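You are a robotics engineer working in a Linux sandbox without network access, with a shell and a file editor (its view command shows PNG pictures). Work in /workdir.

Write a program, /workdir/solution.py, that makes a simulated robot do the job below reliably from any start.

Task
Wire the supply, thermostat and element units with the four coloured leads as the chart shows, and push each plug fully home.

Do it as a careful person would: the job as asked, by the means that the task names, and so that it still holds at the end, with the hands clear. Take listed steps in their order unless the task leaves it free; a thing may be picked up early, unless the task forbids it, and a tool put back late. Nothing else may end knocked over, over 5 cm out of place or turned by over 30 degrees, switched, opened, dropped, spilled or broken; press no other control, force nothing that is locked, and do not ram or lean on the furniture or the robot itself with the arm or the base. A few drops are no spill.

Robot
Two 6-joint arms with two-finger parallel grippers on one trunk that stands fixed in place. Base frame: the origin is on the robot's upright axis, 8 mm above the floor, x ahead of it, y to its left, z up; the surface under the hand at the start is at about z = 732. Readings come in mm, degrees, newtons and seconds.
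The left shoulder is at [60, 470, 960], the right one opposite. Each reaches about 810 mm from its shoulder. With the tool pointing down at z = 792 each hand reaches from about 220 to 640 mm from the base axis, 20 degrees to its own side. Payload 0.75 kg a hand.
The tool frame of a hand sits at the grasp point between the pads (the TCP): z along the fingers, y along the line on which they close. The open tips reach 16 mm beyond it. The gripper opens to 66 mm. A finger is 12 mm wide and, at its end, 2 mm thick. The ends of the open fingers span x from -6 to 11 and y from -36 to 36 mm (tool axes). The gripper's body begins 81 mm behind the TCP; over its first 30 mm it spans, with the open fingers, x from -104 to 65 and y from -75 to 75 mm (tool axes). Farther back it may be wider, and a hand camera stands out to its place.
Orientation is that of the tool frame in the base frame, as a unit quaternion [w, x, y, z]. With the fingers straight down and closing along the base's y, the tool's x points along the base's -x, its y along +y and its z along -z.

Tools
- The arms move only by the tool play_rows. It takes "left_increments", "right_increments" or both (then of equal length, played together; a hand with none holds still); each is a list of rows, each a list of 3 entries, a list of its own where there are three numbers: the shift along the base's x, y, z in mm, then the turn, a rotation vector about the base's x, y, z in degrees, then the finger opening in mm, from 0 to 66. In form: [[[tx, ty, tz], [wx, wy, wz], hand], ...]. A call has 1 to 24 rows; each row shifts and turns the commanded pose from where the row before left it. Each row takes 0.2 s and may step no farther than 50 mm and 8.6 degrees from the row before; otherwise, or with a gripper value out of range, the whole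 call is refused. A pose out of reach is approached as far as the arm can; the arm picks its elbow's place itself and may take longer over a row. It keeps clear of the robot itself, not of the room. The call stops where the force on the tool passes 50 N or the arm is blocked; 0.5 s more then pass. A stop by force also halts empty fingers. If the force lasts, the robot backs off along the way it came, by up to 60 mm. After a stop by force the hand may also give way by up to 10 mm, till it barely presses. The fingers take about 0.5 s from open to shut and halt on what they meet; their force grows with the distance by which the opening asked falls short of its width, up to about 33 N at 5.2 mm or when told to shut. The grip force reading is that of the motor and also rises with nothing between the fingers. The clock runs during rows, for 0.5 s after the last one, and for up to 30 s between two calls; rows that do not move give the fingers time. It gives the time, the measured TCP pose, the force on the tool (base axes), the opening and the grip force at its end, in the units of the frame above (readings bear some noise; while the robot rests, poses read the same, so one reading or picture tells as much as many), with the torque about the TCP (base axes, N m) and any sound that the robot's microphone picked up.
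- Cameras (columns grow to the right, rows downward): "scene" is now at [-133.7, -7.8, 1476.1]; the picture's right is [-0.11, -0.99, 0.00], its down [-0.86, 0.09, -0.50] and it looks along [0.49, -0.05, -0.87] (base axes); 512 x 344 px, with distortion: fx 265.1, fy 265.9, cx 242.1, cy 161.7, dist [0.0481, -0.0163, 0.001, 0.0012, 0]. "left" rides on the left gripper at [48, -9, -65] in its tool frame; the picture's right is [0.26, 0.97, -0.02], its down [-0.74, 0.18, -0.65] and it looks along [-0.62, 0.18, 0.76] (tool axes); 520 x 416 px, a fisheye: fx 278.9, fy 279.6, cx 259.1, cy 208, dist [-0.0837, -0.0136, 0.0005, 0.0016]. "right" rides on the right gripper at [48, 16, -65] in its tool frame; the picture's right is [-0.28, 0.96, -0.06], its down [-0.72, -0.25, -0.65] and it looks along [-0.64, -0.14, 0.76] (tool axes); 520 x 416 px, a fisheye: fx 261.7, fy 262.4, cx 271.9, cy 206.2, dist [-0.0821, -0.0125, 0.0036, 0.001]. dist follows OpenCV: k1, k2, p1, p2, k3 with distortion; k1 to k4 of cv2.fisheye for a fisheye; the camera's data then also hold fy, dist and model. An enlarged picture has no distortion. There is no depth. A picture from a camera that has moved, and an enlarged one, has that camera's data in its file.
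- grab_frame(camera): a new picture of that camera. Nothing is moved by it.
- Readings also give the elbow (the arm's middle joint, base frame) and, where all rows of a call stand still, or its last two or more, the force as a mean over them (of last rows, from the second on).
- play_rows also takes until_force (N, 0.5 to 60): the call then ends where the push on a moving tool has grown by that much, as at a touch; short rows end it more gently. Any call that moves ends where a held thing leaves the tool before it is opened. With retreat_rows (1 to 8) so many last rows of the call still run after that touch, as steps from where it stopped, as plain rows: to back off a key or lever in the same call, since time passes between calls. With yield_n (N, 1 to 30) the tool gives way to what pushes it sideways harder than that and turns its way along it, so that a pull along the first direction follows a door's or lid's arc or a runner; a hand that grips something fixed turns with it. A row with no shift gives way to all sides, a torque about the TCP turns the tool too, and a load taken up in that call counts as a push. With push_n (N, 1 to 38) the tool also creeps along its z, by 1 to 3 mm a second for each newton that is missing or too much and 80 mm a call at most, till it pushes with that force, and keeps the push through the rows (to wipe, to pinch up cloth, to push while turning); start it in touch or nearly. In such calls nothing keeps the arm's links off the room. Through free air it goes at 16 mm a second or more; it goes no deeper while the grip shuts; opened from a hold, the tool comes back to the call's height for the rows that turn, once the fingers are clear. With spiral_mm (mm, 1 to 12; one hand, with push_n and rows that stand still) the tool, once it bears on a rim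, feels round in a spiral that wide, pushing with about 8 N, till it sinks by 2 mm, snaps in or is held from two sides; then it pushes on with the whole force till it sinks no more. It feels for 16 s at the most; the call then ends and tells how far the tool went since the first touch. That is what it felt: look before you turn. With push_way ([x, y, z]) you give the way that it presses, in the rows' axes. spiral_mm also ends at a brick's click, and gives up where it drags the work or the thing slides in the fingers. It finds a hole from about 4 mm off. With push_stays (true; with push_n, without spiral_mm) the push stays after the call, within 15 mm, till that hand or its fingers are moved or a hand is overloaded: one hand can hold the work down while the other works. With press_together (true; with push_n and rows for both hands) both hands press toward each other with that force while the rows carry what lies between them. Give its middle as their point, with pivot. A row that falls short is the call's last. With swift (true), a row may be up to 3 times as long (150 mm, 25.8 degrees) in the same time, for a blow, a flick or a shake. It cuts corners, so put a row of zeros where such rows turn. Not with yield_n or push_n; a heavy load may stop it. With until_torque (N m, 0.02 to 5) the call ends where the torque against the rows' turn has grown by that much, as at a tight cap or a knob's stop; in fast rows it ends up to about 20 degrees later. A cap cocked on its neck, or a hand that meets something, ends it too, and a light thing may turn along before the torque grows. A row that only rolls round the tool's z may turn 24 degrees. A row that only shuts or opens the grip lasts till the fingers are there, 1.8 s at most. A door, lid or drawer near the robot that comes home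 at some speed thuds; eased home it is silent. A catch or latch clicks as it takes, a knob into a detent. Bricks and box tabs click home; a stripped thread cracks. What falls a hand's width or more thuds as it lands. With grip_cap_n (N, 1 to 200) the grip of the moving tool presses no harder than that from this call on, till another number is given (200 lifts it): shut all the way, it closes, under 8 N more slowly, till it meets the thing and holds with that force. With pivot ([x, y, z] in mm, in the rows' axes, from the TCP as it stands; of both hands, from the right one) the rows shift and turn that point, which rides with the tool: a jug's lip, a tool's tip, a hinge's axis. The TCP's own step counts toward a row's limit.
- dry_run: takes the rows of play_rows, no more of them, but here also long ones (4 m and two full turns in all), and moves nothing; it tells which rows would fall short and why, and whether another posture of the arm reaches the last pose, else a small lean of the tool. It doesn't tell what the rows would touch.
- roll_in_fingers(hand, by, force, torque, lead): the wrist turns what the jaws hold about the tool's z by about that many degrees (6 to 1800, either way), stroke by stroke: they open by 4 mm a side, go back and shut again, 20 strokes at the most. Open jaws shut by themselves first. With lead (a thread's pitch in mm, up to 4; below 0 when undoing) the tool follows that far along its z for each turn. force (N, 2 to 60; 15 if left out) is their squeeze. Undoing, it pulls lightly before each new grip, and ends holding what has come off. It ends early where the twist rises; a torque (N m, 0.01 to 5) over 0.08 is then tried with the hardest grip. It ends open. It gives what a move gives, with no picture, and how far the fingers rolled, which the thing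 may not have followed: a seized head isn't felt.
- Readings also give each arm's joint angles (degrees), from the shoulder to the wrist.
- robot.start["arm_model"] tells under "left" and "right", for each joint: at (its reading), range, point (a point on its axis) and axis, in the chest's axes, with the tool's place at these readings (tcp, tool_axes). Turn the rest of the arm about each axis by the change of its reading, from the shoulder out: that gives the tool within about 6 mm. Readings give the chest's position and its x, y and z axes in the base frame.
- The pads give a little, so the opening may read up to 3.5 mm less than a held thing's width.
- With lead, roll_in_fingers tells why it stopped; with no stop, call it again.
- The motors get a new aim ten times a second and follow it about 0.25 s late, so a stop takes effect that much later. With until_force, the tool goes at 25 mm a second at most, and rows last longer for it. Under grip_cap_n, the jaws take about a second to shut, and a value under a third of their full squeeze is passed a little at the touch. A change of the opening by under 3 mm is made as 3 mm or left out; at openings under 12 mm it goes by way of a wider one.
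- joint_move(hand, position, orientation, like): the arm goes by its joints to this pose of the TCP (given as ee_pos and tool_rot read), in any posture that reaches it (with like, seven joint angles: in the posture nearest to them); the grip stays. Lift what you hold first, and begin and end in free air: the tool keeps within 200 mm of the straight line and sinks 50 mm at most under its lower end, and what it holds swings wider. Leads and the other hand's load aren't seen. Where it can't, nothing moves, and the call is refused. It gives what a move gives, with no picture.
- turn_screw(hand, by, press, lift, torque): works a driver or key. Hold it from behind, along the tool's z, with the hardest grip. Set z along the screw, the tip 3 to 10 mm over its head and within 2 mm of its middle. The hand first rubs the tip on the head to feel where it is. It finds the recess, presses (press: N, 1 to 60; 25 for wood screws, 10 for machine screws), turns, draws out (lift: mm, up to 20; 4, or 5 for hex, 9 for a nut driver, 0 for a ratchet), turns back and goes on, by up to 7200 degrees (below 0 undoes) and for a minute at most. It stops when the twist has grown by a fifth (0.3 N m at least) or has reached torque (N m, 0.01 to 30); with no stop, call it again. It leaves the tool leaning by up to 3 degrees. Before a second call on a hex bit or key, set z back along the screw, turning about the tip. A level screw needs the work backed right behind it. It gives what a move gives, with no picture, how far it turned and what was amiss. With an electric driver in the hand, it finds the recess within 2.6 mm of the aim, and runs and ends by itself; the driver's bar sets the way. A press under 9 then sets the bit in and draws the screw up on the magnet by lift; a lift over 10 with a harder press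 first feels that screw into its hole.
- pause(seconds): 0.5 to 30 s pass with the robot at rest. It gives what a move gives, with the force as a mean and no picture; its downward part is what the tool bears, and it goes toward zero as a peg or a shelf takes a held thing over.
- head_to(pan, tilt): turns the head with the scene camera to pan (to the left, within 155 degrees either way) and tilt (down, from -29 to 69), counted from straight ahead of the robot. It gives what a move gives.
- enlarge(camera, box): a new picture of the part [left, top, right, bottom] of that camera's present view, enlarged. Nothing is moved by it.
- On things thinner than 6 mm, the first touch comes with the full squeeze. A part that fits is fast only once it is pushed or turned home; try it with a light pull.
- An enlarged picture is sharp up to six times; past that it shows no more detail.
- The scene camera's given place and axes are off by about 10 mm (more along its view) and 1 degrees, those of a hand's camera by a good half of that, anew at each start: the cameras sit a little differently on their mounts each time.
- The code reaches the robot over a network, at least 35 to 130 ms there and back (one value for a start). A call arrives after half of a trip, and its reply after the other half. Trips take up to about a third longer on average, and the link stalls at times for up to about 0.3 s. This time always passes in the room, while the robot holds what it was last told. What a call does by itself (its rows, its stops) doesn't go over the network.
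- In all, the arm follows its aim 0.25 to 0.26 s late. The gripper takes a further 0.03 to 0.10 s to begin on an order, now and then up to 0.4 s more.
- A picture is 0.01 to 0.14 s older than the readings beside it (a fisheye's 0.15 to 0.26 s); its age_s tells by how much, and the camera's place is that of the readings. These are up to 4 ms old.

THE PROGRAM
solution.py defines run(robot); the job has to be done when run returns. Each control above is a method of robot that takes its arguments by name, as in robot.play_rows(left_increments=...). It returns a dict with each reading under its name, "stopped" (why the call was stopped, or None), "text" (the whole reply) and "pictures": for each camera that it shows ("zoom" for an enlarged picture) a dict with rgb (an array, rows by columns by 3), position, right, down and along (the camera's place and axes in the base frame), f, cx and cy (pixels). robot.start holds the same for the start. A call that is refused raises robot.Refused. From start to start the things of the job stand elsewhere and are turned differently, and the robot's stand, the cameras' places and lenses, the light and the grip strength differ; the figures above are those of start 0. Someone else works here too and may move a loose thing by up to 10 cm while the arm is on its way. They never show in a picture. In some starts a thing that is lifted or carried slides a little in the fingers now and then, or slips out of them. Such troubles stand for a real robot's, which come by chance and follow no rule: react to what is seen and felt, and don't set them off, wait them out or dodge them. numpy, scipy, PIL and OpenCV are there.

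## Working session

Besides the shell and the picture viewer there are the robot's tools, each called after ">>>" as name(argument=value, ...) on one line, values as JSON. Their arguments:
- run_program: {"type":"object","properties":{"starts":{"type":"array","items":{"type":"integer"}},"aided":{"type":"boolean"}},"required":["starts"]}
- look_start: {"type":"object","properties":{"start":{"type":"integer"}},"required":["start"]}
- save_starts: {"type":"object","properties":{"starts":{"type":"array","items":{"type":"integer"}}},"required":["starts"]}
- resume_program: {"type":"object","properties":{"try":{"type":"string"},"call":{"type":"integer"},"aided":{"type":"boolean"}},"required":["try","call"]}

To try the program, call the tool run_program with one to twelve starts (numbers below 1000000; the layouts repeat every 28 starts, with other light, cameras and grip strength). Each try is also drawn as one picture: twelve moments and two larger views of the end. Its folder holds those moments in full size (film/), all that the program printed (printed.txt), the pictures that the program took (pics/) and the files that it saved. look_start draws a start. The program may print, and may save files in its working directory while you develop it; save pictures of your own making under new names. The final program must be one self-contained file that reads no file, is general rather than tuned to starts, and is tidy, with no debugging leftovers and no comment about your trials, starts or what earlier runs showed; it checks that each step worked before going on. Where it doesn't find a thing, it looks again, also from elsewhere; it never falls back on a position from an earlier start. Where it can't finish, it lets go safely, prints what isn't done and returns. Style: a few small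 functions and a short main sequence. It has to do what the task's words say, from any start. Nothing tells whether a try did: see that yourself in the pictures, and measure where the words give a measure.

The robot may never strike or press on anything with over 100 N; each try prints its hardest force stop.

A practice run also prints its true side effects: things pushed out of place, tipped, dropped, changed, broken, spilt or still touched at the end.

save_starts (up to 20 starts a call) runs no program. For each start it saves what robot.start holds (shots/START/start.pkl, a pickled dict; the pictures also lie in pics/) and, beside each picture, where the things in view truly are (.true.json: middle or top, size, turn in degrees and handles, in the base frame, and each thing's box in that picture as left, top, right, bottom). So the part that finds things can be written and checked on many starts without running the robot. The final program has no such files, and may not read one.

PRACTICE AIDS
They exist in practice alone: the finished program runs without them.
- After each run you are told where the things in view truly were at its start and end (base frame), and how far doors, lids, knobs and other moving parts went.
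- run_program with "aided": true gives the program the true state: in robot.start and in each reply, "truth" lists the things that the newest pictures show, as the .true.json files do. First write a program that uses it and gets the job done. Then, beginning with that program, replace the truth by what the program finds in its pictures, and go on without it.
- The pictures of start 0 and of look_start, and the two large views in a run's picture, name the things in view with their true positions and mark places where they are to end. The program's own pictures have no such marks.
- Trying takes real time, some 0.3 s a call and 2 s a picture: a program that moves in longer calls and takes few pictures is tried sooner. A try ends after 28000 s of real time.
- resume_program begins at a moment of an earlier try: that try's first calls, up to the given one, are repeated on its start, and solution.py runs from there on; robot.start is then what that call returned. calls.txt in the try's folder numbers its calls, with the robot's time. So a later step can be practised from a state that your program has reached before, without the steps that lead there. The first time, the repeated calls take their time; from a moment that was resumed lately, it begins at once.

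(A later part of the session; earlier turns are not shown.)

```bash
cd /workdir && ls && wc -l src/*.py dev/*.py && cat src/10_core.py
```

```text
dev
pics
runs
shots
solution.py
src
start0
view
  300 src/10_core.py
  150 src/20_rig.py
  138 src/30_plug.py
   68 src/40_table.py
  167 src/50_plan.py
  213 src/60_act.py
   69 dev/base.py
    8 dev/build.py
    9 dev/data.py
   20 dev/e2.py
   19 dev/e3.py
   35 dev/e4.py
   36 dev/e5.py
   52 dev/e6.py
   19 dev/e7.py
   24 dev/e8.py
   16 dev/e9.py
    9 dev/geo.py
   38 dev/hooks.py
   21 dev/kin.py
   12 dev/m1.py
   15 dev/mont.py
   28 dev/replay.py
   35 dev/sock.py
   11 dev/t1.py
   13 dev/t10.py
   11 dev/t11.py
   18 dev/t12.py
    7 dev/t13.py
    4 dev/t14.py
   21 dev/t15.py
   36 dev/t16.py
   29 dev/t17.py
   26 dev/t18.py
   25 dev/t2.py
   66 dev/t3.py
   20 dev/t4.py
   23 dev/t5.py
   15 dev/t6.py
    8 dev/t7.py
   24 dev/t8.py
   68 dev/t9.py
   28 dev/wrap.py
 1954 total
"""Wire the supply, thermostat and element units with the four leads as the chart shows.

Lengths are in mm, angles in degrees, forces in newtons; a pose is a 4 x 4 matrix.
"""
import itertools
from collections import namedtuple

import cv2
import numpy as np
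from numpy.linalg import inv, norm
from scipy.ndimage import gaussian_filter
from scipy.optimize import least_squares, linear_sum_assignment
from scipy.spatial.transform import Rotation


class Setback(Exception):
    """A step did not come out as meant."""


# ---------------------------------------------------------------- geometry

def pose(position=(0, 0, 0), axes=np.eye(3)):
    result = np.eye(4)
    result[:3, :3], result[:3, 3] = axes, position
    return result


def shift(x=0.0, y=0.0, z=0.0):
    return pose((x, y, z))


def turn(axis, angle):
    """The pose that turns about axis 0, 1 or 2."""
    a, b = (axis + 1) % 3, (axis + 2) % 3
    result = np.eye(4)
    result[a, a] = result[b, b] = np.cos(np.radians(angle))
    result[b, a] = np.sin(np.radians(angle))
    result[a, b] = -result[b, a]
    return result


def nudge(values):
    """The pose of a shift and a rotation vector."""
    return pose(values[:3], cv2.Rodrigues(np.radians(values[3:6]))[0])


def difference(to, start):
    """The shift and rotation vector, in base axes, that lead from one pose to another."""
    spin = Rotation.from_matrix(to[:3, :3] @ start[:3, :3].T).as_rotvec(degrees=True)
    return np.r_[to[:3, 3] - start[:3, 3], spin]


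def apply(frame, points):
    return np.asarray(points, float) @ frame[:3, :3].T + frame[:3, 3]


def heading(vector):
    return np.degrees(np.arctan2(vector[1], vector[0]))


def lattice(xs, ys, zs):
    """All points with these coordinates; an axis with one value is left out of the shape."""
    return np.stack(np.meshgrid(xs, ys, zs, indexing="ij"), -1).squeeze().astype(float)


# ---------------------------------------------------------------- arm kinematics

JOINT_AXES = (2, 1, 1, 2, 1, 2)
LINKS = [shift(), shift(59.5, 0, 300), shift(z=200), shift(z=100), shift(z=104.7), shift(z=95)]
UPPER_ARM, ELBOW_OFFSET, FOREARM, HAND = 305.84, 11.218, 300.0, 199.7
REACH = 598.0                                          # shoulder to wrist
STIFFNESS = np.array([1.5, 3.0, 3.0, 1.5, 1.5, 0.6])   # N m a degree
PLAY = np.array([0.10, 0.75, 0.38, 0.06, 0.2, 0.08])   # lead of the aim that overcomes friction
BIAS = np.array([0, -0.25, -0.05, 0, 0, 0])            # lead of the aim in the middle of that play


def forward(shoulder, joints):
    """The tool's pose, and its Jacobian in metres and radians."""
    frame, origins, axes = pose(shoulder), [], []
    for axis, angle, link in zip(JOINT_AXES, joints, LINKS):
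        origins.append(frame[:3, 3])
        axes.append(frame[:3, axis])
        frame = frame @ turn(axis, angle) @ link
    return frame, np.hstack([np.cross(axes, frame[:3, 3] - origins) / 1000, axes]).T


def wrist_of(tool):
    return tool[:3, 3] - HAND * tool[:3, 2]


def inverse(shoulder, tool):
    """The elbow-up joint angles for a pose of the tool."""
    wrist = wrist_of(tool) - shoulder
    span = min(norm(wrist), UPPER_ARM + FOREARM - 0.01)
    slope = np.degrees(np.arccos(wrist[2] / norm(wrist)))
    lift, drop = (np.degrees(np.arccos((a * a + span * span - b * b) / (2 * a * span)))
                  for a, b in ((UPPER_ARM, FOREARM), (FOREARM, UPPER_ARM)))
    upper, fore = slope - lift - ELBOW_OFFSET, slope + drop
    hand = (turn(2, heading(wrist)) @ turn(1, fore)).T @ tool
    return np.array([heading(wrist), upper, fore - upper, heading(hand[:, 2]),
                     np.degrees(np.arccos(hand[2, 2])), heading([-hand[2, 0], hand[2, 1]])])


# ---------------------------------------------------------------- cameras

class Picture:
    """An enlarged picture, which has no distortion, and where it was taken from."""

    def __init__(self, data, camera):
        self.rgb, self.focus, self.centre = data["rgb"], data["f"], (data["cx"], data["cy"])
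        self.camera, self.joints, self.read = camera, camera.joints(), camera_pose(data)
        self.pose = camera.corrected(self.read, self.joints, camera.errors)

    def project(self, points, place=None):
        local = apply(inv(self.pose if place is None else place), points)
        return local[..., :2] / np.maximum(local[..., 2:], 1) * self.focus + self.centre

    def rays(self, pixels):
        local = np.c_[(np.atleast_2d(pixels) - self.centre) / self.focus, np.ones(len(pixels))]
        return local / norm(local, axis=1, keepdims=True) @ self.pose[:3, :3].T

    def sample(self, image, points):
        """The values of an image of this picture at a two-dimensional array of points."""
        pixels = self.project(points).astype(np.float32)
        return cv2.remap(image, pixels[..., 0], pixels[..., 1], cv2.INTER_LINEAR)

    def grey(self):
        return cv2.cvtColor(self.rgb, cv2.COLOR_RGB2GRAY).astype(np.float32)


def camera_pose(data):
    axes = Rotation.from_matrix(np.c_[data["right"], data["down"], data["along"]])
    return pose(data["position"], axes.as_matrix())


class Head:
    """The scene camera; its errors are those of its place on the mount."""
    spread = np.array([8, 8, 14, 1, 1, 1.0])

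    def __init__(self, robot):
        self.robot, self.name, self.errors = robot, "scene", np.zeros(6)
        robot.head_to(pan=0, tilt=50)
        self.lens = robot.grab_frame(camera="scene")["pictures"]["scene"]

    def joints(self):
        return None

    def corrected(self, read, joints, errors):
        return read @ nudge(errors)

    def eye(self):
        return self.corrected(camera_pose(self.lens), None, self.errors)


def frame_pixels(camera, points):
    """Where points lie in a camera's whole, distorted view."""
    local, lens = apply(inv(camera.eye()), np.reshape(points, (-1, 3))), camera.lens
    aside = norm(local[:, :2], axis=1, keepdims=True) + 1e-9
    angle = np.minimum(np.arctan2(aside, local[:, 2:]), 0.95)
    radius = angle if lens.get("model") == "fisheye" else np.tan(angle)
    radius = radius * (1 + lens.get("dist", [0])[0] * radius ** 2)
    return local[:, :2] / aside * radius * lens["f"] + (lens["cx"], lens["cy"])


def look(camera, points):
    """A picture enlarged on these points."""
    pixels, size = frame_pixels(camera, points), np.array(camera.lens["rgb"].shape[1::-1])
    low = np.clip(pixels.min(0), 0, size - 30)
    high = np.clip(pixels.max(0), low + 30, size)
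    reply = camera.robot.enlarge(camera=camera.name, box=[int(v) for v in (*low, *high)])
    return Picture(reply["pictures"]["zoom"], camera)


# ---------------------------------------------------------------- arms

class Arm:
    """An arm and its camera; its errors are six joint offsets and the camera's place."""
    spread = np.array([0.7, 0.7, 0.7, 2.5, 2.5, 2.5, 5, 5, 5, 0.5, 0.5, 0.5])

    def __init__(self, robot, name):
        self.robot, self.name, self.reply = robot, name, robot.start
        self.side = 1 if name == "left" else -1
        self.shoulder = np.add(robot.start["arm_model"][name]["point"][1],
                               robot.start["chest position"])
        self.lens = robot.grab_frame(camera=name)["pictures"][name]
        self.mount = inv(self.reading()) @ camera_pose(self.lens)
        self.errors, self.opening = np.zeros(12), 66.0
        self.aim, self.trim = self.reading(), np.zeros(3)

    def value(self, key):
        return np.array(self.reply[f"{self.name}_{key}"], float)

    def reading(self):
        return pose(self.value("ee_pos"),
                    Rotation.from_quat(np.roll(self.value("tool_rot"), -1)).as_matrix())

    def joints(self):
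        return inverse(self.shoulder, self.reading())

    def tool(self):
        """Where the tool truly is."""
        return forward(self.shoulder, self.joints() + self.errors[:6])[0]

    def corrected(self, read, joints, errors):
        true, told = (forward(self.shoulder, q)[0] for q in (joints + errors[:6], joints))
        return true @ inv(told) @ read @ nudge(errors[6:])

    def eye(self):
        return self.tool() @ self.mount @ nudge(self.errors[6:])

    def aim_for(self, goal, way=None, push=0.0):
        """The pose to command for a true one: it leads by what friction and the push take up."""
        wanted = inverse(self.shoulder, goal) - self.errors[:6]
        travel, give = wanted - self.joints(), 0
        if way is not None:
            jacobian = forward(self.shoulder, wanted)[1]
            travel = np.degrees(np.linalg.solve(jacobian, np.r_[way * 0.005, 0, 0, 0]))
            give = jacobian[:3].T @ way * push / STIFFNESS
        return forward(self.shoulder, wanted + BIAS + PLAY * np.clip(travel / 0.1, -1, 1) + give)[0]

    def move(self, goal, opening=None, step=30.0):
        """Go to a true pose through free air."""
        self.opening = self.opening if opening is None else opening
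        poses = self.path(self.aim_for(goal), step)
        self.play(poses + poses[-1:] * 2)
        drift = nudge(0.5 * difference(self.felt_aim(), self.aim))
        self.aim = pose(self.aim[:3, 3] + drift[:3, 3], (drift @ self.aim)[:3, :3])
        self.trim = np.zeros(3)

    def advance(self, goal, way, push=0.0):
        """Take one short step to a true pose, pushing along its way."""
        self.play(self.path(shift(*self.trim) @ self.aim_for(goal, way, push), 8))

    def glide(self, goal, way, length):
        """Come to a true pose along a straight way, steering by the readings."""
        for left in np.linspace(length, 0, 1 + round(length / 2.5)):
            stage = shift(*-way * left) @ goal
            self.advance(stage, way)
            self.trim += 0.55 * np.clip(difference(stage, self.tool())[:3], -4, 4)

    def relax(self):
        """Stop pressing on anything."""
        self.play(self.path(forward(self.shoulder, self.joints() + BIAS)[0], 12))

    def grip(self, opening):
        self.opening = opening
        self.play([self.aim] * 2)
        return float(self.value("width"))

    def swing(self, start, end):
        """The turn about the vertical between two poses, the way round that the joints allow."""
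        return (inverse(self.shoulder, end) - inverse(self.shoulder, start)) @ (1, 0, 0, 0, 0, -1)

    def path(self, end, step):
        """Poses on a straight line from the aim."""
        swing = self.swing(self.aim, end)
        change = difference(end, pose(self.aim[:3, 3], (turn(2, swing) @ self.aim)[:3, :3]))
        rest = turn(2, -swing)[:3, :3] @ change[3:]
        count = 1 + int(max(norm(change[:3]) / step, norm(rest + (0, 0, swing)) / 7.5))
        poses = []
        for part in np.arange(1, count + 1) / count:
            tool = turn(2, swing * part) @ nudge(np.r_[0, 0, 0, rest * part]) @ self.aim
            tool[:3, 3] = self.aim[:3, 3] + change[:3] * part
            wrist = wrist_of(tool) - self.shoulder
            tool[:3, 3] -= wrist * max(0, 1 - (REACH + 6) / norm(wrist))
            poses.append(tool)
        return poses

    def play(self, poses):
        steps = [difference(b, a) for a, b in zip([self.aim] + poses, poses)]
        rows = [[s[:3].tolist(), s[3:].tolist(), float(self.opening)] for s in steps]
        for first in range(0, len(rows), 24):
            self.reply = self.robot.play_rows(**{f"{self.name}_increments": rows[first:first + 24]})
            if self.reply["stopped"]:
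                self.aim = self.reading()
                raise Setback(f"the {self.name} arm was stopped: {self.reply['stopped']}")
        self.aim = poses[-1]

    def felt_aim(self):
        """The commanded pose, reckoned from the motors' effort while nothing is touched."""
        (tool, jacobian), force = forward(self.shoulder, self.joints()), self.value("mean force")
        lever = (wrist_of(tool) - tool[:3, 3]) / 1000
        wrench = np.r_[force, np.cross(lever, force) + self.value("moment")]
        return forward(self.shoulder, self.joints() - jacobian.T @ wrench / STIFFNESS)[0]

    def reaches(self, tool):
        joints = inverse(self.shoulder, tool) - self.errors[:6]
        return (230 < norm(wrist_of(tool) - self.shoulder) < REACH - 8 and abs(joints[3]) < 100
                and 12 < joints[4] < 118 and abs(joints[5]) < 165)


def hand_pose(yaw, tilt, lean=0.0):
    """Fingers down, the camera looking along yaw; tilt swings them ahead, lean to the left."""
    return turn(2, yaw) @ turn(0, lean) @ turn(1, 180 - tilt)


def park(arm):
    arm.move(shift(270, 335 * arm.side, 980) @ hand_pose(0, 0), 40, step=45)
```

```bash
cd /workdir && cat src/20_rig.py src/30_plug.py
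```

```text
# ---------------------------------------------------------------- the units and their sockets

UNIT_PLACES = np.array([1, 1, 1, 0, 0, -1, -1, -1])
SOCKET_PLACES = np.array([45, 0, -45, 25, -25, 45, 0, -45])   # from the middle of the unit
SOCKET_NAMES = ("supply L", "supply N", "supply E", "thermostat IN", "thermostat OUT",
                "element L", "element N", "element E")
DISC_RADIUS, SOCKET_HEIGHT = 9.0, 44.0

Sighting = namedtuple("Sighting", "picture sockets pixels")


class Rig:
    """The row of units. Its frame lies mid-way along the sockets, x pointing into them."""
    spread = np.array([30, 30, 30, 5, 10, 0.05])

    def __init__(self, values):
        self.values, (self.yaw, self.spacing, self.scale) = np.array(values), values[3:]
        self.frame = shift(*values[:3]) @ turn(2, self.yaw)
        self.places = UNIT_PLACES * self.spacing + SOCKET_PLACES * self.scale
        self.points = apply(self.frame, lattice(0, self.places, 0))
        self.table, self.way = values[2] - SOCKET_HEIGHT, self.frame[:3, 0]

    def socket(self, index):
        return self.frame @ shift(y=self.places[index])


def find_discs(picture, frame, half_width, half_height):
    """The points of an upright plane at which the picture shows a socket's dark disc."""
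    grid = apply(frame, lattice(0, np.arange(-half_width, half_width, 0.7),
                                np.arange(-half_height, half_height, 0.7)))
    flat = np.log(picture.sample(picture.grey(), grid) + 8)
    radius = norm(np.mgrid[-17:18, -17:18], axis=0) * 0.7
    model = (radius > DISC_RADIUS) + 0.35 * (abs(radius - 2.7) < 0.7)
    model = cv2.GaussianBlur((model - model.mean()).astype(np.float32), (0, 0), 1.2)
    match = cv2.matchTemplate(flat, model, cv2.TM_CCOEFF_NORMED)
    contrast = cv2.matchTemplate(flat, model - model.mean(), cv2.TM_CCORR) / (model ** 2).sum()
    peaks = (match == cv2.dilate(match, np.ones((25, 25)))) & (match > 0.76) & (contrast > 0.25)
    return grid[17:-17, 17:-17][peaks][np.argsort(-match[peaks])]


def disc_centre(picture, frame):
    """The exact middle of the disc that shows near a frame's origin, or None."""
    angles = np.linspace(0, 2 * np.pi, 90, endpoint=False)
    spokes = np.c_[0 * angles, np.cos(angles), np.sin(angles)]
    terms = np.c_[spokes + (1, 0, 0), np.cos(2 * angles), np.sin(2 * angles)]
    radii = np.linspace(0.65, 1.35, 100) * DISC_RADIUS
    for _ in range(2):
        shades = picture.sample(picture.grey(), apply(frame, spokes[:, None] * radii[:, None]))
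        rim = radii[np.gradient(cv2.GaussianBlur(shades, (25, 3), 0), axis=1).argmax(1)]
        fit = least_squares(lambda v: terms @ v - rim, [np.median(rim), 0, 0, 0, 0],
                            lambda v: terms.copy(), loss="cauchy", f_scale=0.15)
        frame = frame @ shift(0, *fit.x[1:3])
    return frame[:3, 3] if np.mean(abs(fit.fun) < 0.25) > 0.7 else None


def sight(picture, rig, sockets, slack):
    """Measure a group of sockets that shows within slack of its expected place, or None."""
    expected = rig.points[sockets]
    middle = pose(expected.mean(0), rig.frame[:3, :3])
    found = find_discs(picture, middle, np.ptp(rig.places[sockets]) / 2 + slack + 15, slack + 15)
    for offset in sorted(found - expected[0], key=norm):
        gaps = norm(found - (expected + offset)[:, None], axis=2)
        if gaps.min(1).max() < 3 + 0.2 * slack:
            centres = [disc_centre(picture, pose(p, middle[:3, :3])) for p in found[gaps.argmin(1)]]
            if all(centre is not None for centre in centres):
                return Sighting(picture, sockets, picture.project(centres))
    return None


def adjust(rig, cameras, sightings):
    """Fit the rig's place and the errors of the cameras and arms to all sightings."""
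    parts = np.cumsum([6] + [len(camera.errors) for camera in cameras])[:-1]
    spread = np.concatenate([Rig.spread] + [camera.spread for camera in cameras])
    prior = np.r_[rig.values, np.zeros(len(spread) - 6)]

    def misfit(values):
        place, *errors = np.split(values, parts)
        points, result = Rig(place).points, [(values - prior) / spread]
        for picture, sockets, pixels in sightings:
            eye = picture.camera.corrected(picture.read, picture.joints,
                                           errors[cameras.index(picture.camera)])
            noise = picture.focus * (0.0005 + 0.1 / norm(points[sockets[0]] - eye[:3, 3]))
            result.append((picture.project(points[sockets], eye) - pixels).ravel() / noise)
        return np.concatenate(result)

    start = np.concatenate([rig.values] + [camera.errors for camera in cameras])
    fit = least_squares(misfit, start, x_scale=spread, max_nfev=6)
    place, *errors = np.split(fit.x, parts)
    for camera, values in zip(cameras, errors):
        camera.errors = values
    return Rig(place), np.sqrt(np.mean(fit.fun[len(spread):] ** 2))


def find_rig(head):
    """A first estimate of the rig from the row of eight discs in the scene camera's view."""
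    for x, half_width in ((510, 360), (450, 330), (580, 330), (510, 460)):
        plane = shift(x, 0, 780)
        picture = look(head, apply(plane, lattice(0, (-half_width, half_width), (-80, 80))))
        found = find_discs(picture, plane, half_width + 20, 160)[:8]
        if len(found) < 8:
            continue
        found = found[np.argsort(-found[:, 1])]
        pixels, usual = picture.project(found), np.r_[found.mean(0)[:2], 785, 0, 165, 0.97]
        fit = least_squares(lambda v: np.r_[(picture.project(Rig(v).points) - pixels).ravel(),
                                            (v - usual) / (200, 200, 15, 20, 3, 0.05)], usual)
        if abs(fit.fun[:16]).max() < 2.5:
            return Rig(fit.x)
    raise Setback("the eight sockets are not in view")


# Unit looked at (1 the arm's own, 0 the middle one), yaw, tilt, lean, distance, and the angle
# by which the unit lies ahead of the fingers' direction; for the left arm.
VIEWS = ((1, 0, 35, 0, 300, 10), (1, -45, 30, 0, 280, 10), (0, -50, 35, 0, 400, 15),
         (0, -20, 40, 0, 260, 10), (0, 10, 15, -10, 330, 45), (1, 45, 30, 0, 280, 10),
         (1, 10, 45, 25, 320, 10), (1, -20, 5, 10, 230, 38), (1, 0, 45, -25, 320, 10),
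         (1, 25, 10, -20, 220, 38), (1, 0, 20, 0, 170, 40), (0, 0, 20, -25, 180, 40))


def sight_units(camera, rig, units, slack):
    """Sightings of those of the units that lie in the camera's view."""
    size, result = np.array(camera.lens["rgb"].shape[1::-1]), []
    for unit in units:
        sockets = np.flatnonzero(UNIT_PLACES == unit)
        if norm(frame_pixels(camera, rig.points[sockets]) / size - 0.5, axis=1).max() < 0.45:
            margin = lattice(0, (-1, 1), (-1, 1)).reshape(-1, 1, 3) * (slack + 15)
            result.append(sight(look(camera, rig.points[sockets] + margin), rig, sockets, slack))
    return [sighting for sighting in result if sighting]


def calibrate(head, arms):
    """Look at the sockets from many sides to learn their places and the robot's own errors."""
    rig = find_rig(head)
    sightings = sight_units(head, rig, (1, 0, -1), 15)
    for arm in arms:
        views = 0
        for unit, yaw, tilt, lean, distance, ahead in VIEWS:
            tool = hand_pose(rig.yaw + yaw * arm.side, tilt, lean * arm.side)
            target = shift(*arm.mount[:3, 3]) @ turn(1, -ahead) @ shift(z=distance)
            middle = apply(rig.frame, (0, unit * arm.side * rig.spacing, 0))
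            arm.move(shift(*(middle - (tool @ target)[:3, 3])) @ tool, 66, step=40)
            seen = sight_units(arm, rig, (arm.side, 0), (50, 25, 25, 12)[min(views, 3)])
            if seen:
                views, sightings = views + 1, sightings + seen
                rig, scatter = adjust(rig, [head] + arms, sightings)
        park(arm)
        if views < 6 or scatter > 4:
            raise Setback(f"the {arm.name} camera did not see the sockets well enough")
    return rig




# ---------------------------------------------------------------- colours

USUAL_COLOURS = {"red": 1.1 + 0.05j, "brown": 0.6 + 0.3j, "green": -0.25 + 0.7j, "blue": -0.8 - 0.6j}


def chroma(rgb):
    """Colours as complex numbers, the angle being the hue; the picture's usual grey is zero."""
    light = np.log(cv2.GaussianBlur(rgb.astype(np.float32), (0, 0), 0.7) + 8)
    colours = light @ np.exp(2j * np.pi * np.arange(3) / 3).astype(np.complex64)
    greys = np.append(colours[(light.mean(2) > 3.7) & (abs(colours) < 0.3)], 0)
    return colours - np.median(greys.real) - 1j * np.median(greys.imag)


def hue_gap(colours, other):
    return abs(np.angle(colours * np.conj(other), deg=True))


def colour_masks(colours, palette):
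    """For each lead's colour, the pixels that show it."""
    soft = gaussian_filter(colours * abs(colours), 1.0)
    gaps = {name: hue_gap(soft, colour) for name, colour in palette.items()}
    least = np.minimum(np.min(list(gaps.values()), axis=0), 32)
    return {name: np.uint8((gap <= least) & (abs(colours) > 0.1 + 0.27 * abs(palette[name])))
            for name, gap in gaps.items()}


def learn_palette(colours):
    """The colours that the four leads have in this light."""
    colours, palette = colours[abs(colours) > 0.36], dict(USUAL_COLOURS)
    warm = np.angle(colours[hue_gap(colours, palette["brown"]) < 50])
    if len(warm) < 300:
        raise Setback("the leads are not in view")
    palette["red"], palette["brown"] = np.exp(1j * np.percentile(warm, (15, 90)))
    for _ in range(4):
        nearest = np.argmin([hue_gap(colours, colour) for colour in palette.values()], axis=0)
        for index, name in enumerate(palette):
            own = np.append(colours[nearest == index], USUAL_COLOURS[name])
            palette[name] = own[abs(own) >= np.median(abs(own))].mean()
    return palette


def tuned(palette, name, picture, spot):
    """The palette with one colour as a picture shows it around a spot."""
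    near = flatten(picture, apply(spot, lattice(np.arange(-10, 11), np.arange(-10, 11), 0)))
    own = near[abs(near / palette[name] - 1.1) < 0.5]
    return {**palette, name: own.mean()} if len(own) > 60 else palette


def flatten(picture, points):
    """A picture's colours at a two-dimensional array of points."""
    colours = chroma(picture.rgb)
    return picture.sample(np.float32(np.dstack([colours.real, colours.imag])), points) @ (1, 1j)


def read_chart(head, rig):
    """The colour of each socket's lead, from the row of eight dots on the chart."""
    names = list(USUAL_COLOURS) * 2
    for half_width, vivid in itertools.product((290, 400), (0.3, 0.2, 0.4)):
        sheet = apply(rig.frame, lattice(240, (-half_width, half_width), (60, 220)))
        picture = look(head, sheet)
        colours = chroma(picture.rgb)
        pixel = apply(inv(picture.pose), sheet)[..., 2].mean() / picture.focus
        inside = cv2.distanceTransform(np.uint8(abs(colours) > vivid), cv2.DIST_L2, 5) * pixel
        stats, centres = cv2.connectedComponentsWithStats(np.uint8(inside > 5.3))[2:]
        dots = centres[stats[:, 2:4].max(1) * pixel < 14]
        dots = dots[np.argsort(dots[:, 0])]
        for first, last in itertools.combinations(dots, 2):
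            across = (last - first)[::-1] * (-1, 1) / norm(last - first)
            row = dots[abs((dots - first) @ across) * pixel < 4].round().astype(int)
            if len(row) == 8 and 280 < np.ptp(row[:, 0]) * pixel < 480:
                gaps = np.array([hue_gap(colours[row[:, 1], row[:, 0]], USUAL_COLOURS[name])
                                 for name in names]).T
                chosen = linear_sum_assignment(gaps ** 2)
                if gaps[chosen].max() < 35:
                    return [names[index] for index in chosen[1]]
    raise Setback("the chart could not be read")


# ---------------------------------------------------------------- a plug's exact pose

# A plug's frame lies in the middle of its body, x along the pin; these are its usual sizes.
BODY, BEVEL, PIN, SLEEVE = np.array([15.0, 7.0, 7.0]), 2.8, 16.0, 9.0


def outside(excess):
    """The distance from a box, given by how much a point exceeds it along each axis."""
    return norm(np.maximum(excess, 0), axis=-1) + np.minimum(excess.max(-1), 0)


def plug_distance(points):
    """How far points of a plug's frame lie outside its body and sleeve."""
    behind = -points[..., 0] - BODY[0]
    sleeve = [norm(points[..., 1:], axis=-1) - 4.55 + 0.19 * behind,
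              abs(behind - SLEEVE / 2) - SLEEVE / 2]
    return np.minimum(outside(abs(points) - BODY + BEVEL) - BEVEL, outside(np.stack(sleeve, -1)))


def outline(picture, mask):
    """The rays through the edges of a mask, each set on the picture's own edge."""
    soft = cv2.GaussianBlur(picture.rgb.astype(np.float32), (0, 0), 0.7)
    steps, pixels = np.arange(-3.5, 3.6, 0.25), [np.zeros((0, 2))]
    for loop in cv2.findContours(cv2.medianBlur(mask, 5), cv2.RETR_LIST, cv2.CHAIN_APPROX_NONE)[0]:
        if len(loop) > 60:
            loop = loop[::3, 0].astype(float)
            across = (np.roll(loop, -2, 0) - np.roll(loop, 2, 0))[:, ::-1] * (-1, 1)
            across /= norm(across, axis=1, keepdims=True) + 1e-9
            lines = np.float32(loop[:, None] + across[:, None] * steps[:, None])
            shades = cv2.remap(soft, lines[..., 0], lines[..., 1], cv2.INTER_CUBIC)
            weights = norm(shades[:, 4:] - shades[:, :-4], axis=2) ** 4 + 1e-6
            pixels.append(loop + across * (weights @ steps[2:-2] / weights.sum(1))[:, None])
    return picture.rays(np.vstack(pixels))


def ray_gaps(eye, rays, plug, scale):
    """By how much rays from an eye miss a plug; below zero where they pass through it."""
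    eye, rays = apply(inv(plug), eye), rays @ plug[:3, :3]
    depths = np.arange(-22, 17, 0.7) - (rays @ eye)[:, None]
    return plug_distance((eye + rays[:, None] * depths[..., None]) / scale).min(1) * scale


def fit_plug(picture, mask, guess, spread, scale):
    """The plug's pose near a guess that suits a mask, and the share of its outline that shows."""
    def misfit(values, some, weights=1):
        gaps = ray_gaps(eye, some, guess @ nudge(values), scale)
        return np.r_[gaps, 0.5 * values / spread] * weights

    eye, rays, values = picture.pose[:3, 3], outline(picture, mask), np.zeros(6)
    for limit in (7, 5, 3.5, 2.3, 1.5, 0.9, 0.6, 0.4, 0.4):
        gaps = misfit(values, rays)[:-6]
        near, gaps = rays[abs(gaps) < limit], gaps[abs(gaps) < limit]
        weights = np.r_[1 - (gaps / limit) ** 2, np.full(6, limit / 0.4)]
        values = least_squares(misfit, values, x_scale=spread, diff_step=1e-4, max_nfev=3,
                               args=(near, weights)).x
    plug = guess @ nudge(values)
    corners = picture.project(apply(plug, lattice(*np.outer(BODY, (-1, 1))).reshape(-1, 3)))
    return plug, 3 * len(near) / cv2.arcLength(cv2.convexHull(np.float32(corners)), True)
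```

```bash
cd /workdir && cat src/40_table.py src/50_plan.py
```

```text
# ---------------------------------------------------------------- the leads on the table

def table_colours(picture, rig, grid):
    """A picture's colours at points above the table; grey off it and where the units hide it."""
    points, eye = apply(inv(rig.frame), grid), apply(inv(rig.frame), picture.pose[:3, 3])
    shown = (abs(points[..., 1]) < 335) & (points[..., 0] > -292)
    for height in (-7, 20, 50, 90):
        sight_line = points + (eye - points) * height / (eye[2] - points[..., 2:])
        shown &= (sight_line[..., 0] < -2) | (abs(sight_line[..., 1]) > 242)
    return flatten(picture, grid) * shown


class Plan:
    """The leads as seen from above, on a millimetre grid at the height of a lying plug's axis."""

    def __init__(self, grid, colours, palette):
        self.grid, self.palette, self.masks = grid, palette, colour_masks(colours, palette)
        self.yaw = heading(grid[1, 0] - grid[0, 0])
        self.frame = shift(*grid[0, 0]) @ turn(2, self.yaw)

    def at(self, image, points):
        cells = apply(inv(self.frame), points)[..., :2].round().astype(int)
        return image[tuple(np.moveaxis(np.clip(cells, 0, np.array(image.shape) - 1), -1, 0))]

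    def room(self, colour):
        """For each cell, the distance to the nearest lead of another colour."""
        others = sum(mask for name, mask in self.masks.items() if name != colour)
        return cv2.distanceTransform(cv2.medianBlur(np.uint8(others == 0), 3), cv2.DIST_L2, 5)

    def plugs(self, colour):
        """Rough poses of the plugs of a colour: thick blobs, pointing away from their cords."""
        mask, result = self.masks[colour], []
        disc = cv2.getStructuringElement(cv2.MORPH_ELLIPSE, (11, 11))
        thick = cv2.morphologyEx(cv2.medianBlur(mask, 5), cv2.MORPH_OPEN, disc)
        count, blobs = cv2.connectedComponents(cv2.dilate(thick, disc))
        for blob in range(1, count):
            body = self.grid[blobs * thick == blob]
            if 200 < len(body) < 1300:
                poses = [shift(*body.mean(0)) @ turn(2, yaw) for yaw in range(0, 360, 3)]
                spine = lattice(np.r_[-34:-12, 8:16], (-1.5, 0, 1.5), 0)
                cover = [self.at(mask, apply(plug, spine)).mean() for plug in poses]
                cover = gaussian_filter(cover, 1.5, mode="wrap")
                result.append((cover.max(), poses[cover.argmax()]))
        return [plug for cover, plug in sorted(result, key=lambda r: -r[0]) if cover > 0.55][:2]

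    def cord(self, colour, near):
        """The pose of the bare, straight piece of cord next to a point, x along it, or None."""
        points = self.grid[self.masks[colour] > 0]
        gaps = norm(points - near, axis=1)
        if not np.any(gaps < 12):
            return None
        points, middle = points[gaps < 30], points[gaps.argmin()]
        middle = points[norm(points - middle, axis=1) < 7].mean(0)
        piece = points[norm(points - middle, axis=1) < 13]
        if len(piece) < 60:
            return None
        spreads, axes = np.linalg.eigh(np.cov(piece[:, :2].T))
        return shift(*middle) @ turn(2, heading(axes[:, 1])) if spreads[0] < 5.5 else None


def survey(head, rig, palette=None):
    """A plan of the whole table from the scene camera."""
    grid = apply(rig.frame, lattice(np.arange(-300, 110), np.arange(-336, 336), 7 - SOCKET_HEIGHT))
    colours = np.hstack([table_colours(look(head, half[half[..., 0] > 205]), rig, half)
                         for half in np.hsplit(grid, 2)])
    return Plan(grid, colours, palette or learn_palette(colours))


# ---------------------------------------------------------------- choosing the next move

PAD = (3.0, 0.0, 12.5)       # the point between the fingertips that comes onto a plug's axis
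WIDE, NARROW = 40.0, 23.0    # finger openings for looking and for passing over a plug

# A hand takes a plug or a piece of cord at spot, standing at stance in that spot's frame. The plug
# lies end mm ahead of it, and is meant for socket; direct tells whether it goes straight there.
Move = namedtuple("Move", "cost arm spot stance end socket direct")


class Job:
    """What is known about the work and how far it has got."""

    def __init__(self, head, arms):
        self.head, self.arms, self.rig = head, arms, calibrate(head, arms)
        self.wiring = read_chart(head, self.rig)
        self.palette = survey(head, self.rig).palette
        self.filled, self.home, self.failures = set(), set(), []
        self.miss = {arm: np.zeros(2) for arm in arms}


def hand_points(opening):
    """Points on the outside of the gripper, in its tool frame."""
    fingers = [(x, side * (opening / 2 + min(2 + 0.4 * back, 25)), 17 - back)
               for back in (0, 10, 22, 36, 50, 66, 85) for side in (-1, 1)
               for x in (max(-2 - 0.42 * back, -31), min(8 + 0.25 * back, 25))]
    parts = (lattice((-36, 15), np.linspace(-75, 75, 7), -72), lattice(66, (-30, 30), -70),
             lattice((-122, -80), (-35, 0, 35), (-98, -140)))
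    return np.vstack([fingers] + [part.reshape(-1, 3) for part in parts])


def fits(job, arm, tool, opening, own=None):
    """Whether an arm reaches a pose with its hand clear of everything but its own socket's plug."""
    def clear(points, low, high):
        return outside(np.maximum(low - points, points - high)).min() > 2.5

    units, knob = ((0, -238, -50), (110, 238, 54)), ((20, -30, 0), (110, 30, 92))
    chart, shelf = ((100, -300, 0), (400, 300, 400)), ((-90, 350, -50), (400, 900, 400))
    plugs = [((-42, job.rig.places[i] - 8, -8), (0, job.rig.places[i] + 8, 8))
             for i in job.filled - {own}]
    points = apply(tool, hand_points(opening))
    return (arm.reaches(tool) and clear(points, (-300, -700, 778), (198, 700, 842))
            and all(clear(apply(inv(job.rig.frame), points), *box)
                    for box in [units, knob, chart, shelf] + plugs))


def stances():
    """The ways for a hand to stand on a plug, with their costs, the best first."""
    for lean in (0, -8, 8, -15, 15):
        for tilt in (27, 21, 34, 15):
            stance = shift(z=0.5 + abs(lean) / 6) @ hand_pose(0, tilt, lean) @ inv(shift(*PAD))
            yield 2 * abs(lean) + abs(tilt - 27), stance


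def hover(spot, stance):
    return spot @ shift(-15, 0, 48) @ stance


def can_take(job, arm, spot, stance):
    return fits(job, arm, spot @ stance, NARROW) and fits(job, arm, hover(spot, stance), WIDE)


def seat(job, arm, socket, stance):
    """The pose of a plug in its socket, rolled as little as lets the arm reach it, or None."""
    for lean, spare in ((0, 25), (8, 25), (15, 20), (21, 12), (27, 4)):
        plug = job.rig.socket(socket) @ shift(-BODY[0] * job.rig.scale) @ turn(0, -lean * arm.side)
        if fits(job, arm, plug @ stance, 20, socket) and arm.reaches(plug @ shift(spare) @ stance):
            return plug
    return None


def direct_moves(job, plug, socket):
    """For each arm that can do it, the best way to take a plug straight to its socket."""
    for arm in job.arms:
        for cost, stance in stances():
            goal = seat(job, arm, socket, stance) if can_take(job, arm, plug, stance) else None
            if goal is not None and abs(arm.swing(plug @ stance, goal @ stance)) < 185:
                yield Move(cost + 60 * abs(goal[2, 1]), arm, plug, stance, 0, socket, True)
                break


def shifting_moves(job, spot, end, socket):
    """For each arm that can do it, the best way to take hold of a lead to lay it elsewhere."""
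    for arm in job.arms:
        for (cost, stance), yaw in itertools.product(stances(), (0, 180)):
            if can_take(job, arm, spot, turn(2, yaw) @ stance):
                yield Move(cost + yaw / 6, arm, spot, turn(2, yaw) @ stance, end, socket, False)
                break


def cord_spots(plan, colour, end):
    """Free pieces of a lead's cord, nearest to an end first, each with the distance to that end."""
    points = plan.grid[(plan.masks[colour] > 0) & (plan.room(colour) > 14)]
    gaps = norm(points - end, axis=1)
    for gap in range(38, 300, 14):
        for point in points[abs(gaps - gap) < 1][:1]:
            spot = plan.cord(colour, point)
            if spot is not None:
                yield spot @ turn(2, 0 if spot[:3, 0] @ (end - point) > 0 else 180), gap


def loose_ends(job, plan, colour):
    """For each empty socket of a lead: it, its end's place, and its plug if that is in view."""
    sockets = [i for i, name in enumerate(job.wiring) if name == colour]
    empty = [i for i in sockets if i not in job.filled]
    ends = [(plug[:3, 3], plug) for plug in plan.plugs(colour)[:len(empty)]]
    points = plan.grid[cv2.medianBlur(plan.masks[colour], 5) > 0]
    while len(points) and len(ends) < len(empty):
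        known = [job.rig.points[i] for i in sockets if i not in empty] + [end for end, _ in ends]
        ends.append((points[norm(points - (known + [points.mean(0)])[0], axis=1).argmax()], None))
    return [(socket, *end) for socket, end in zip(empty, sorted(ends, key=lambda e: -e[0][1]))]


def end_moves(job, plan, socket, end, plug):
    """The moves that bring one end of a lead into its socket, or nearer to it."""
    colour, moves = job.wiring[socket], []
    if plug is not None:
        room = plan.at(plan.room(colour), apply(plug, lattice(np.arange(-14, 30, 2), 0, 0)))
        crowding = 12 * max(16 - room[:14].min(), 0) + 12 * max(6 - room.min(), 0)
        moves += [(crowding, move) for move in direct_moves(job, plug, socket)]
        moves += [(crowding + 160, move) for move in shifting_moves(job, plug, 0, socket)]
    tugs = (move for spot, gap in cord_spots(plan, colour, end)
            for move in shifting_moves(job, spot, gap, socket))
    return moves + [(160 + move.end / 2, move) for move in itertools.islice(tugs, 3)]


def next_move(job, plan):
    """The best move: plugs near the units go first, before other cords come to hang over them."""
    moves = []
    for colour in job.palette:
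        ends = loose_ends(job, plan, colour)
        for socket, end, plug in ends:
            waiting = 0.25 * (job.rig.points[socket] - end) @ job.rig.way + 30 * len(ends)
            for cost, move in end_moves(job, plan, socket, end, plug):
                failed = sum(norm(move.spot[:3, 3] - other.spot[:3, 3]) < 12
                             for other in job.failures)
                moves.append(move._replace(cost=move.cost + cost + waiting + 110 * failed))
    if not moves:
        raise Setback("no loose end of a lead can be taken")
    return min(moves, key=lambda move: move.cost)


def resting_place(job, plan, move):
    """Where to lay down what a move has taken, so that its plug can go straight to its socket."""
    colour, ahead = job.wiring[move.socket], shift(min(move.end, 70))
    room, places = plan.room(colour), []
    anchors = [job.rig.points[i] for i in job.filled if job.wiring[i] == colour]
    for x, y, yaw in itertools.product(range(-220, -70, 20), range(-240, 241, 20),
                                       range(-90, 91, 30)):
        plug = job.rig.frame @ shift(x, y, 7 - SOCKET_HEIGHT) @ turn(2, yaw)
        spot = plug @ inv(ahead)
        change = difference(spot, move.spot)
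        free = min(plan.at(room, apply(plug, lattice((-30, -15, 0, 15, 30), 0, 0))).min(), 30)
        strain = sum(max(0, norm(spot[:3, 3] - anchor) - max(
            norm(move.spot[:3, 3] - anchor), norm(job.rig.points[move.socket] - anchor) + 30, 220))
            for anchor in anchors)
        places.append((abs(norm(change[:3]) - 70) / 12 + norm(change[3:]) / 15 + abs(yaw) / 20
                       + strain - free, spot))
    for _, spot in sorted(places, key=lambda place: place[0]):
        if (can_take(job, move.arm, spot, move.stance)
                and abs(move.arm.swing(move.spot @ move.stance, spot @ move.stance)) < 185
                and all(any(direct_moves(job, shift(y=y) @ spot @ ahead @ turn(2, yaw), move.socket))
                        for y, yaw in itertools.product((-15, 15), (-25, 25)))):
            return spot
    return move.spot
```

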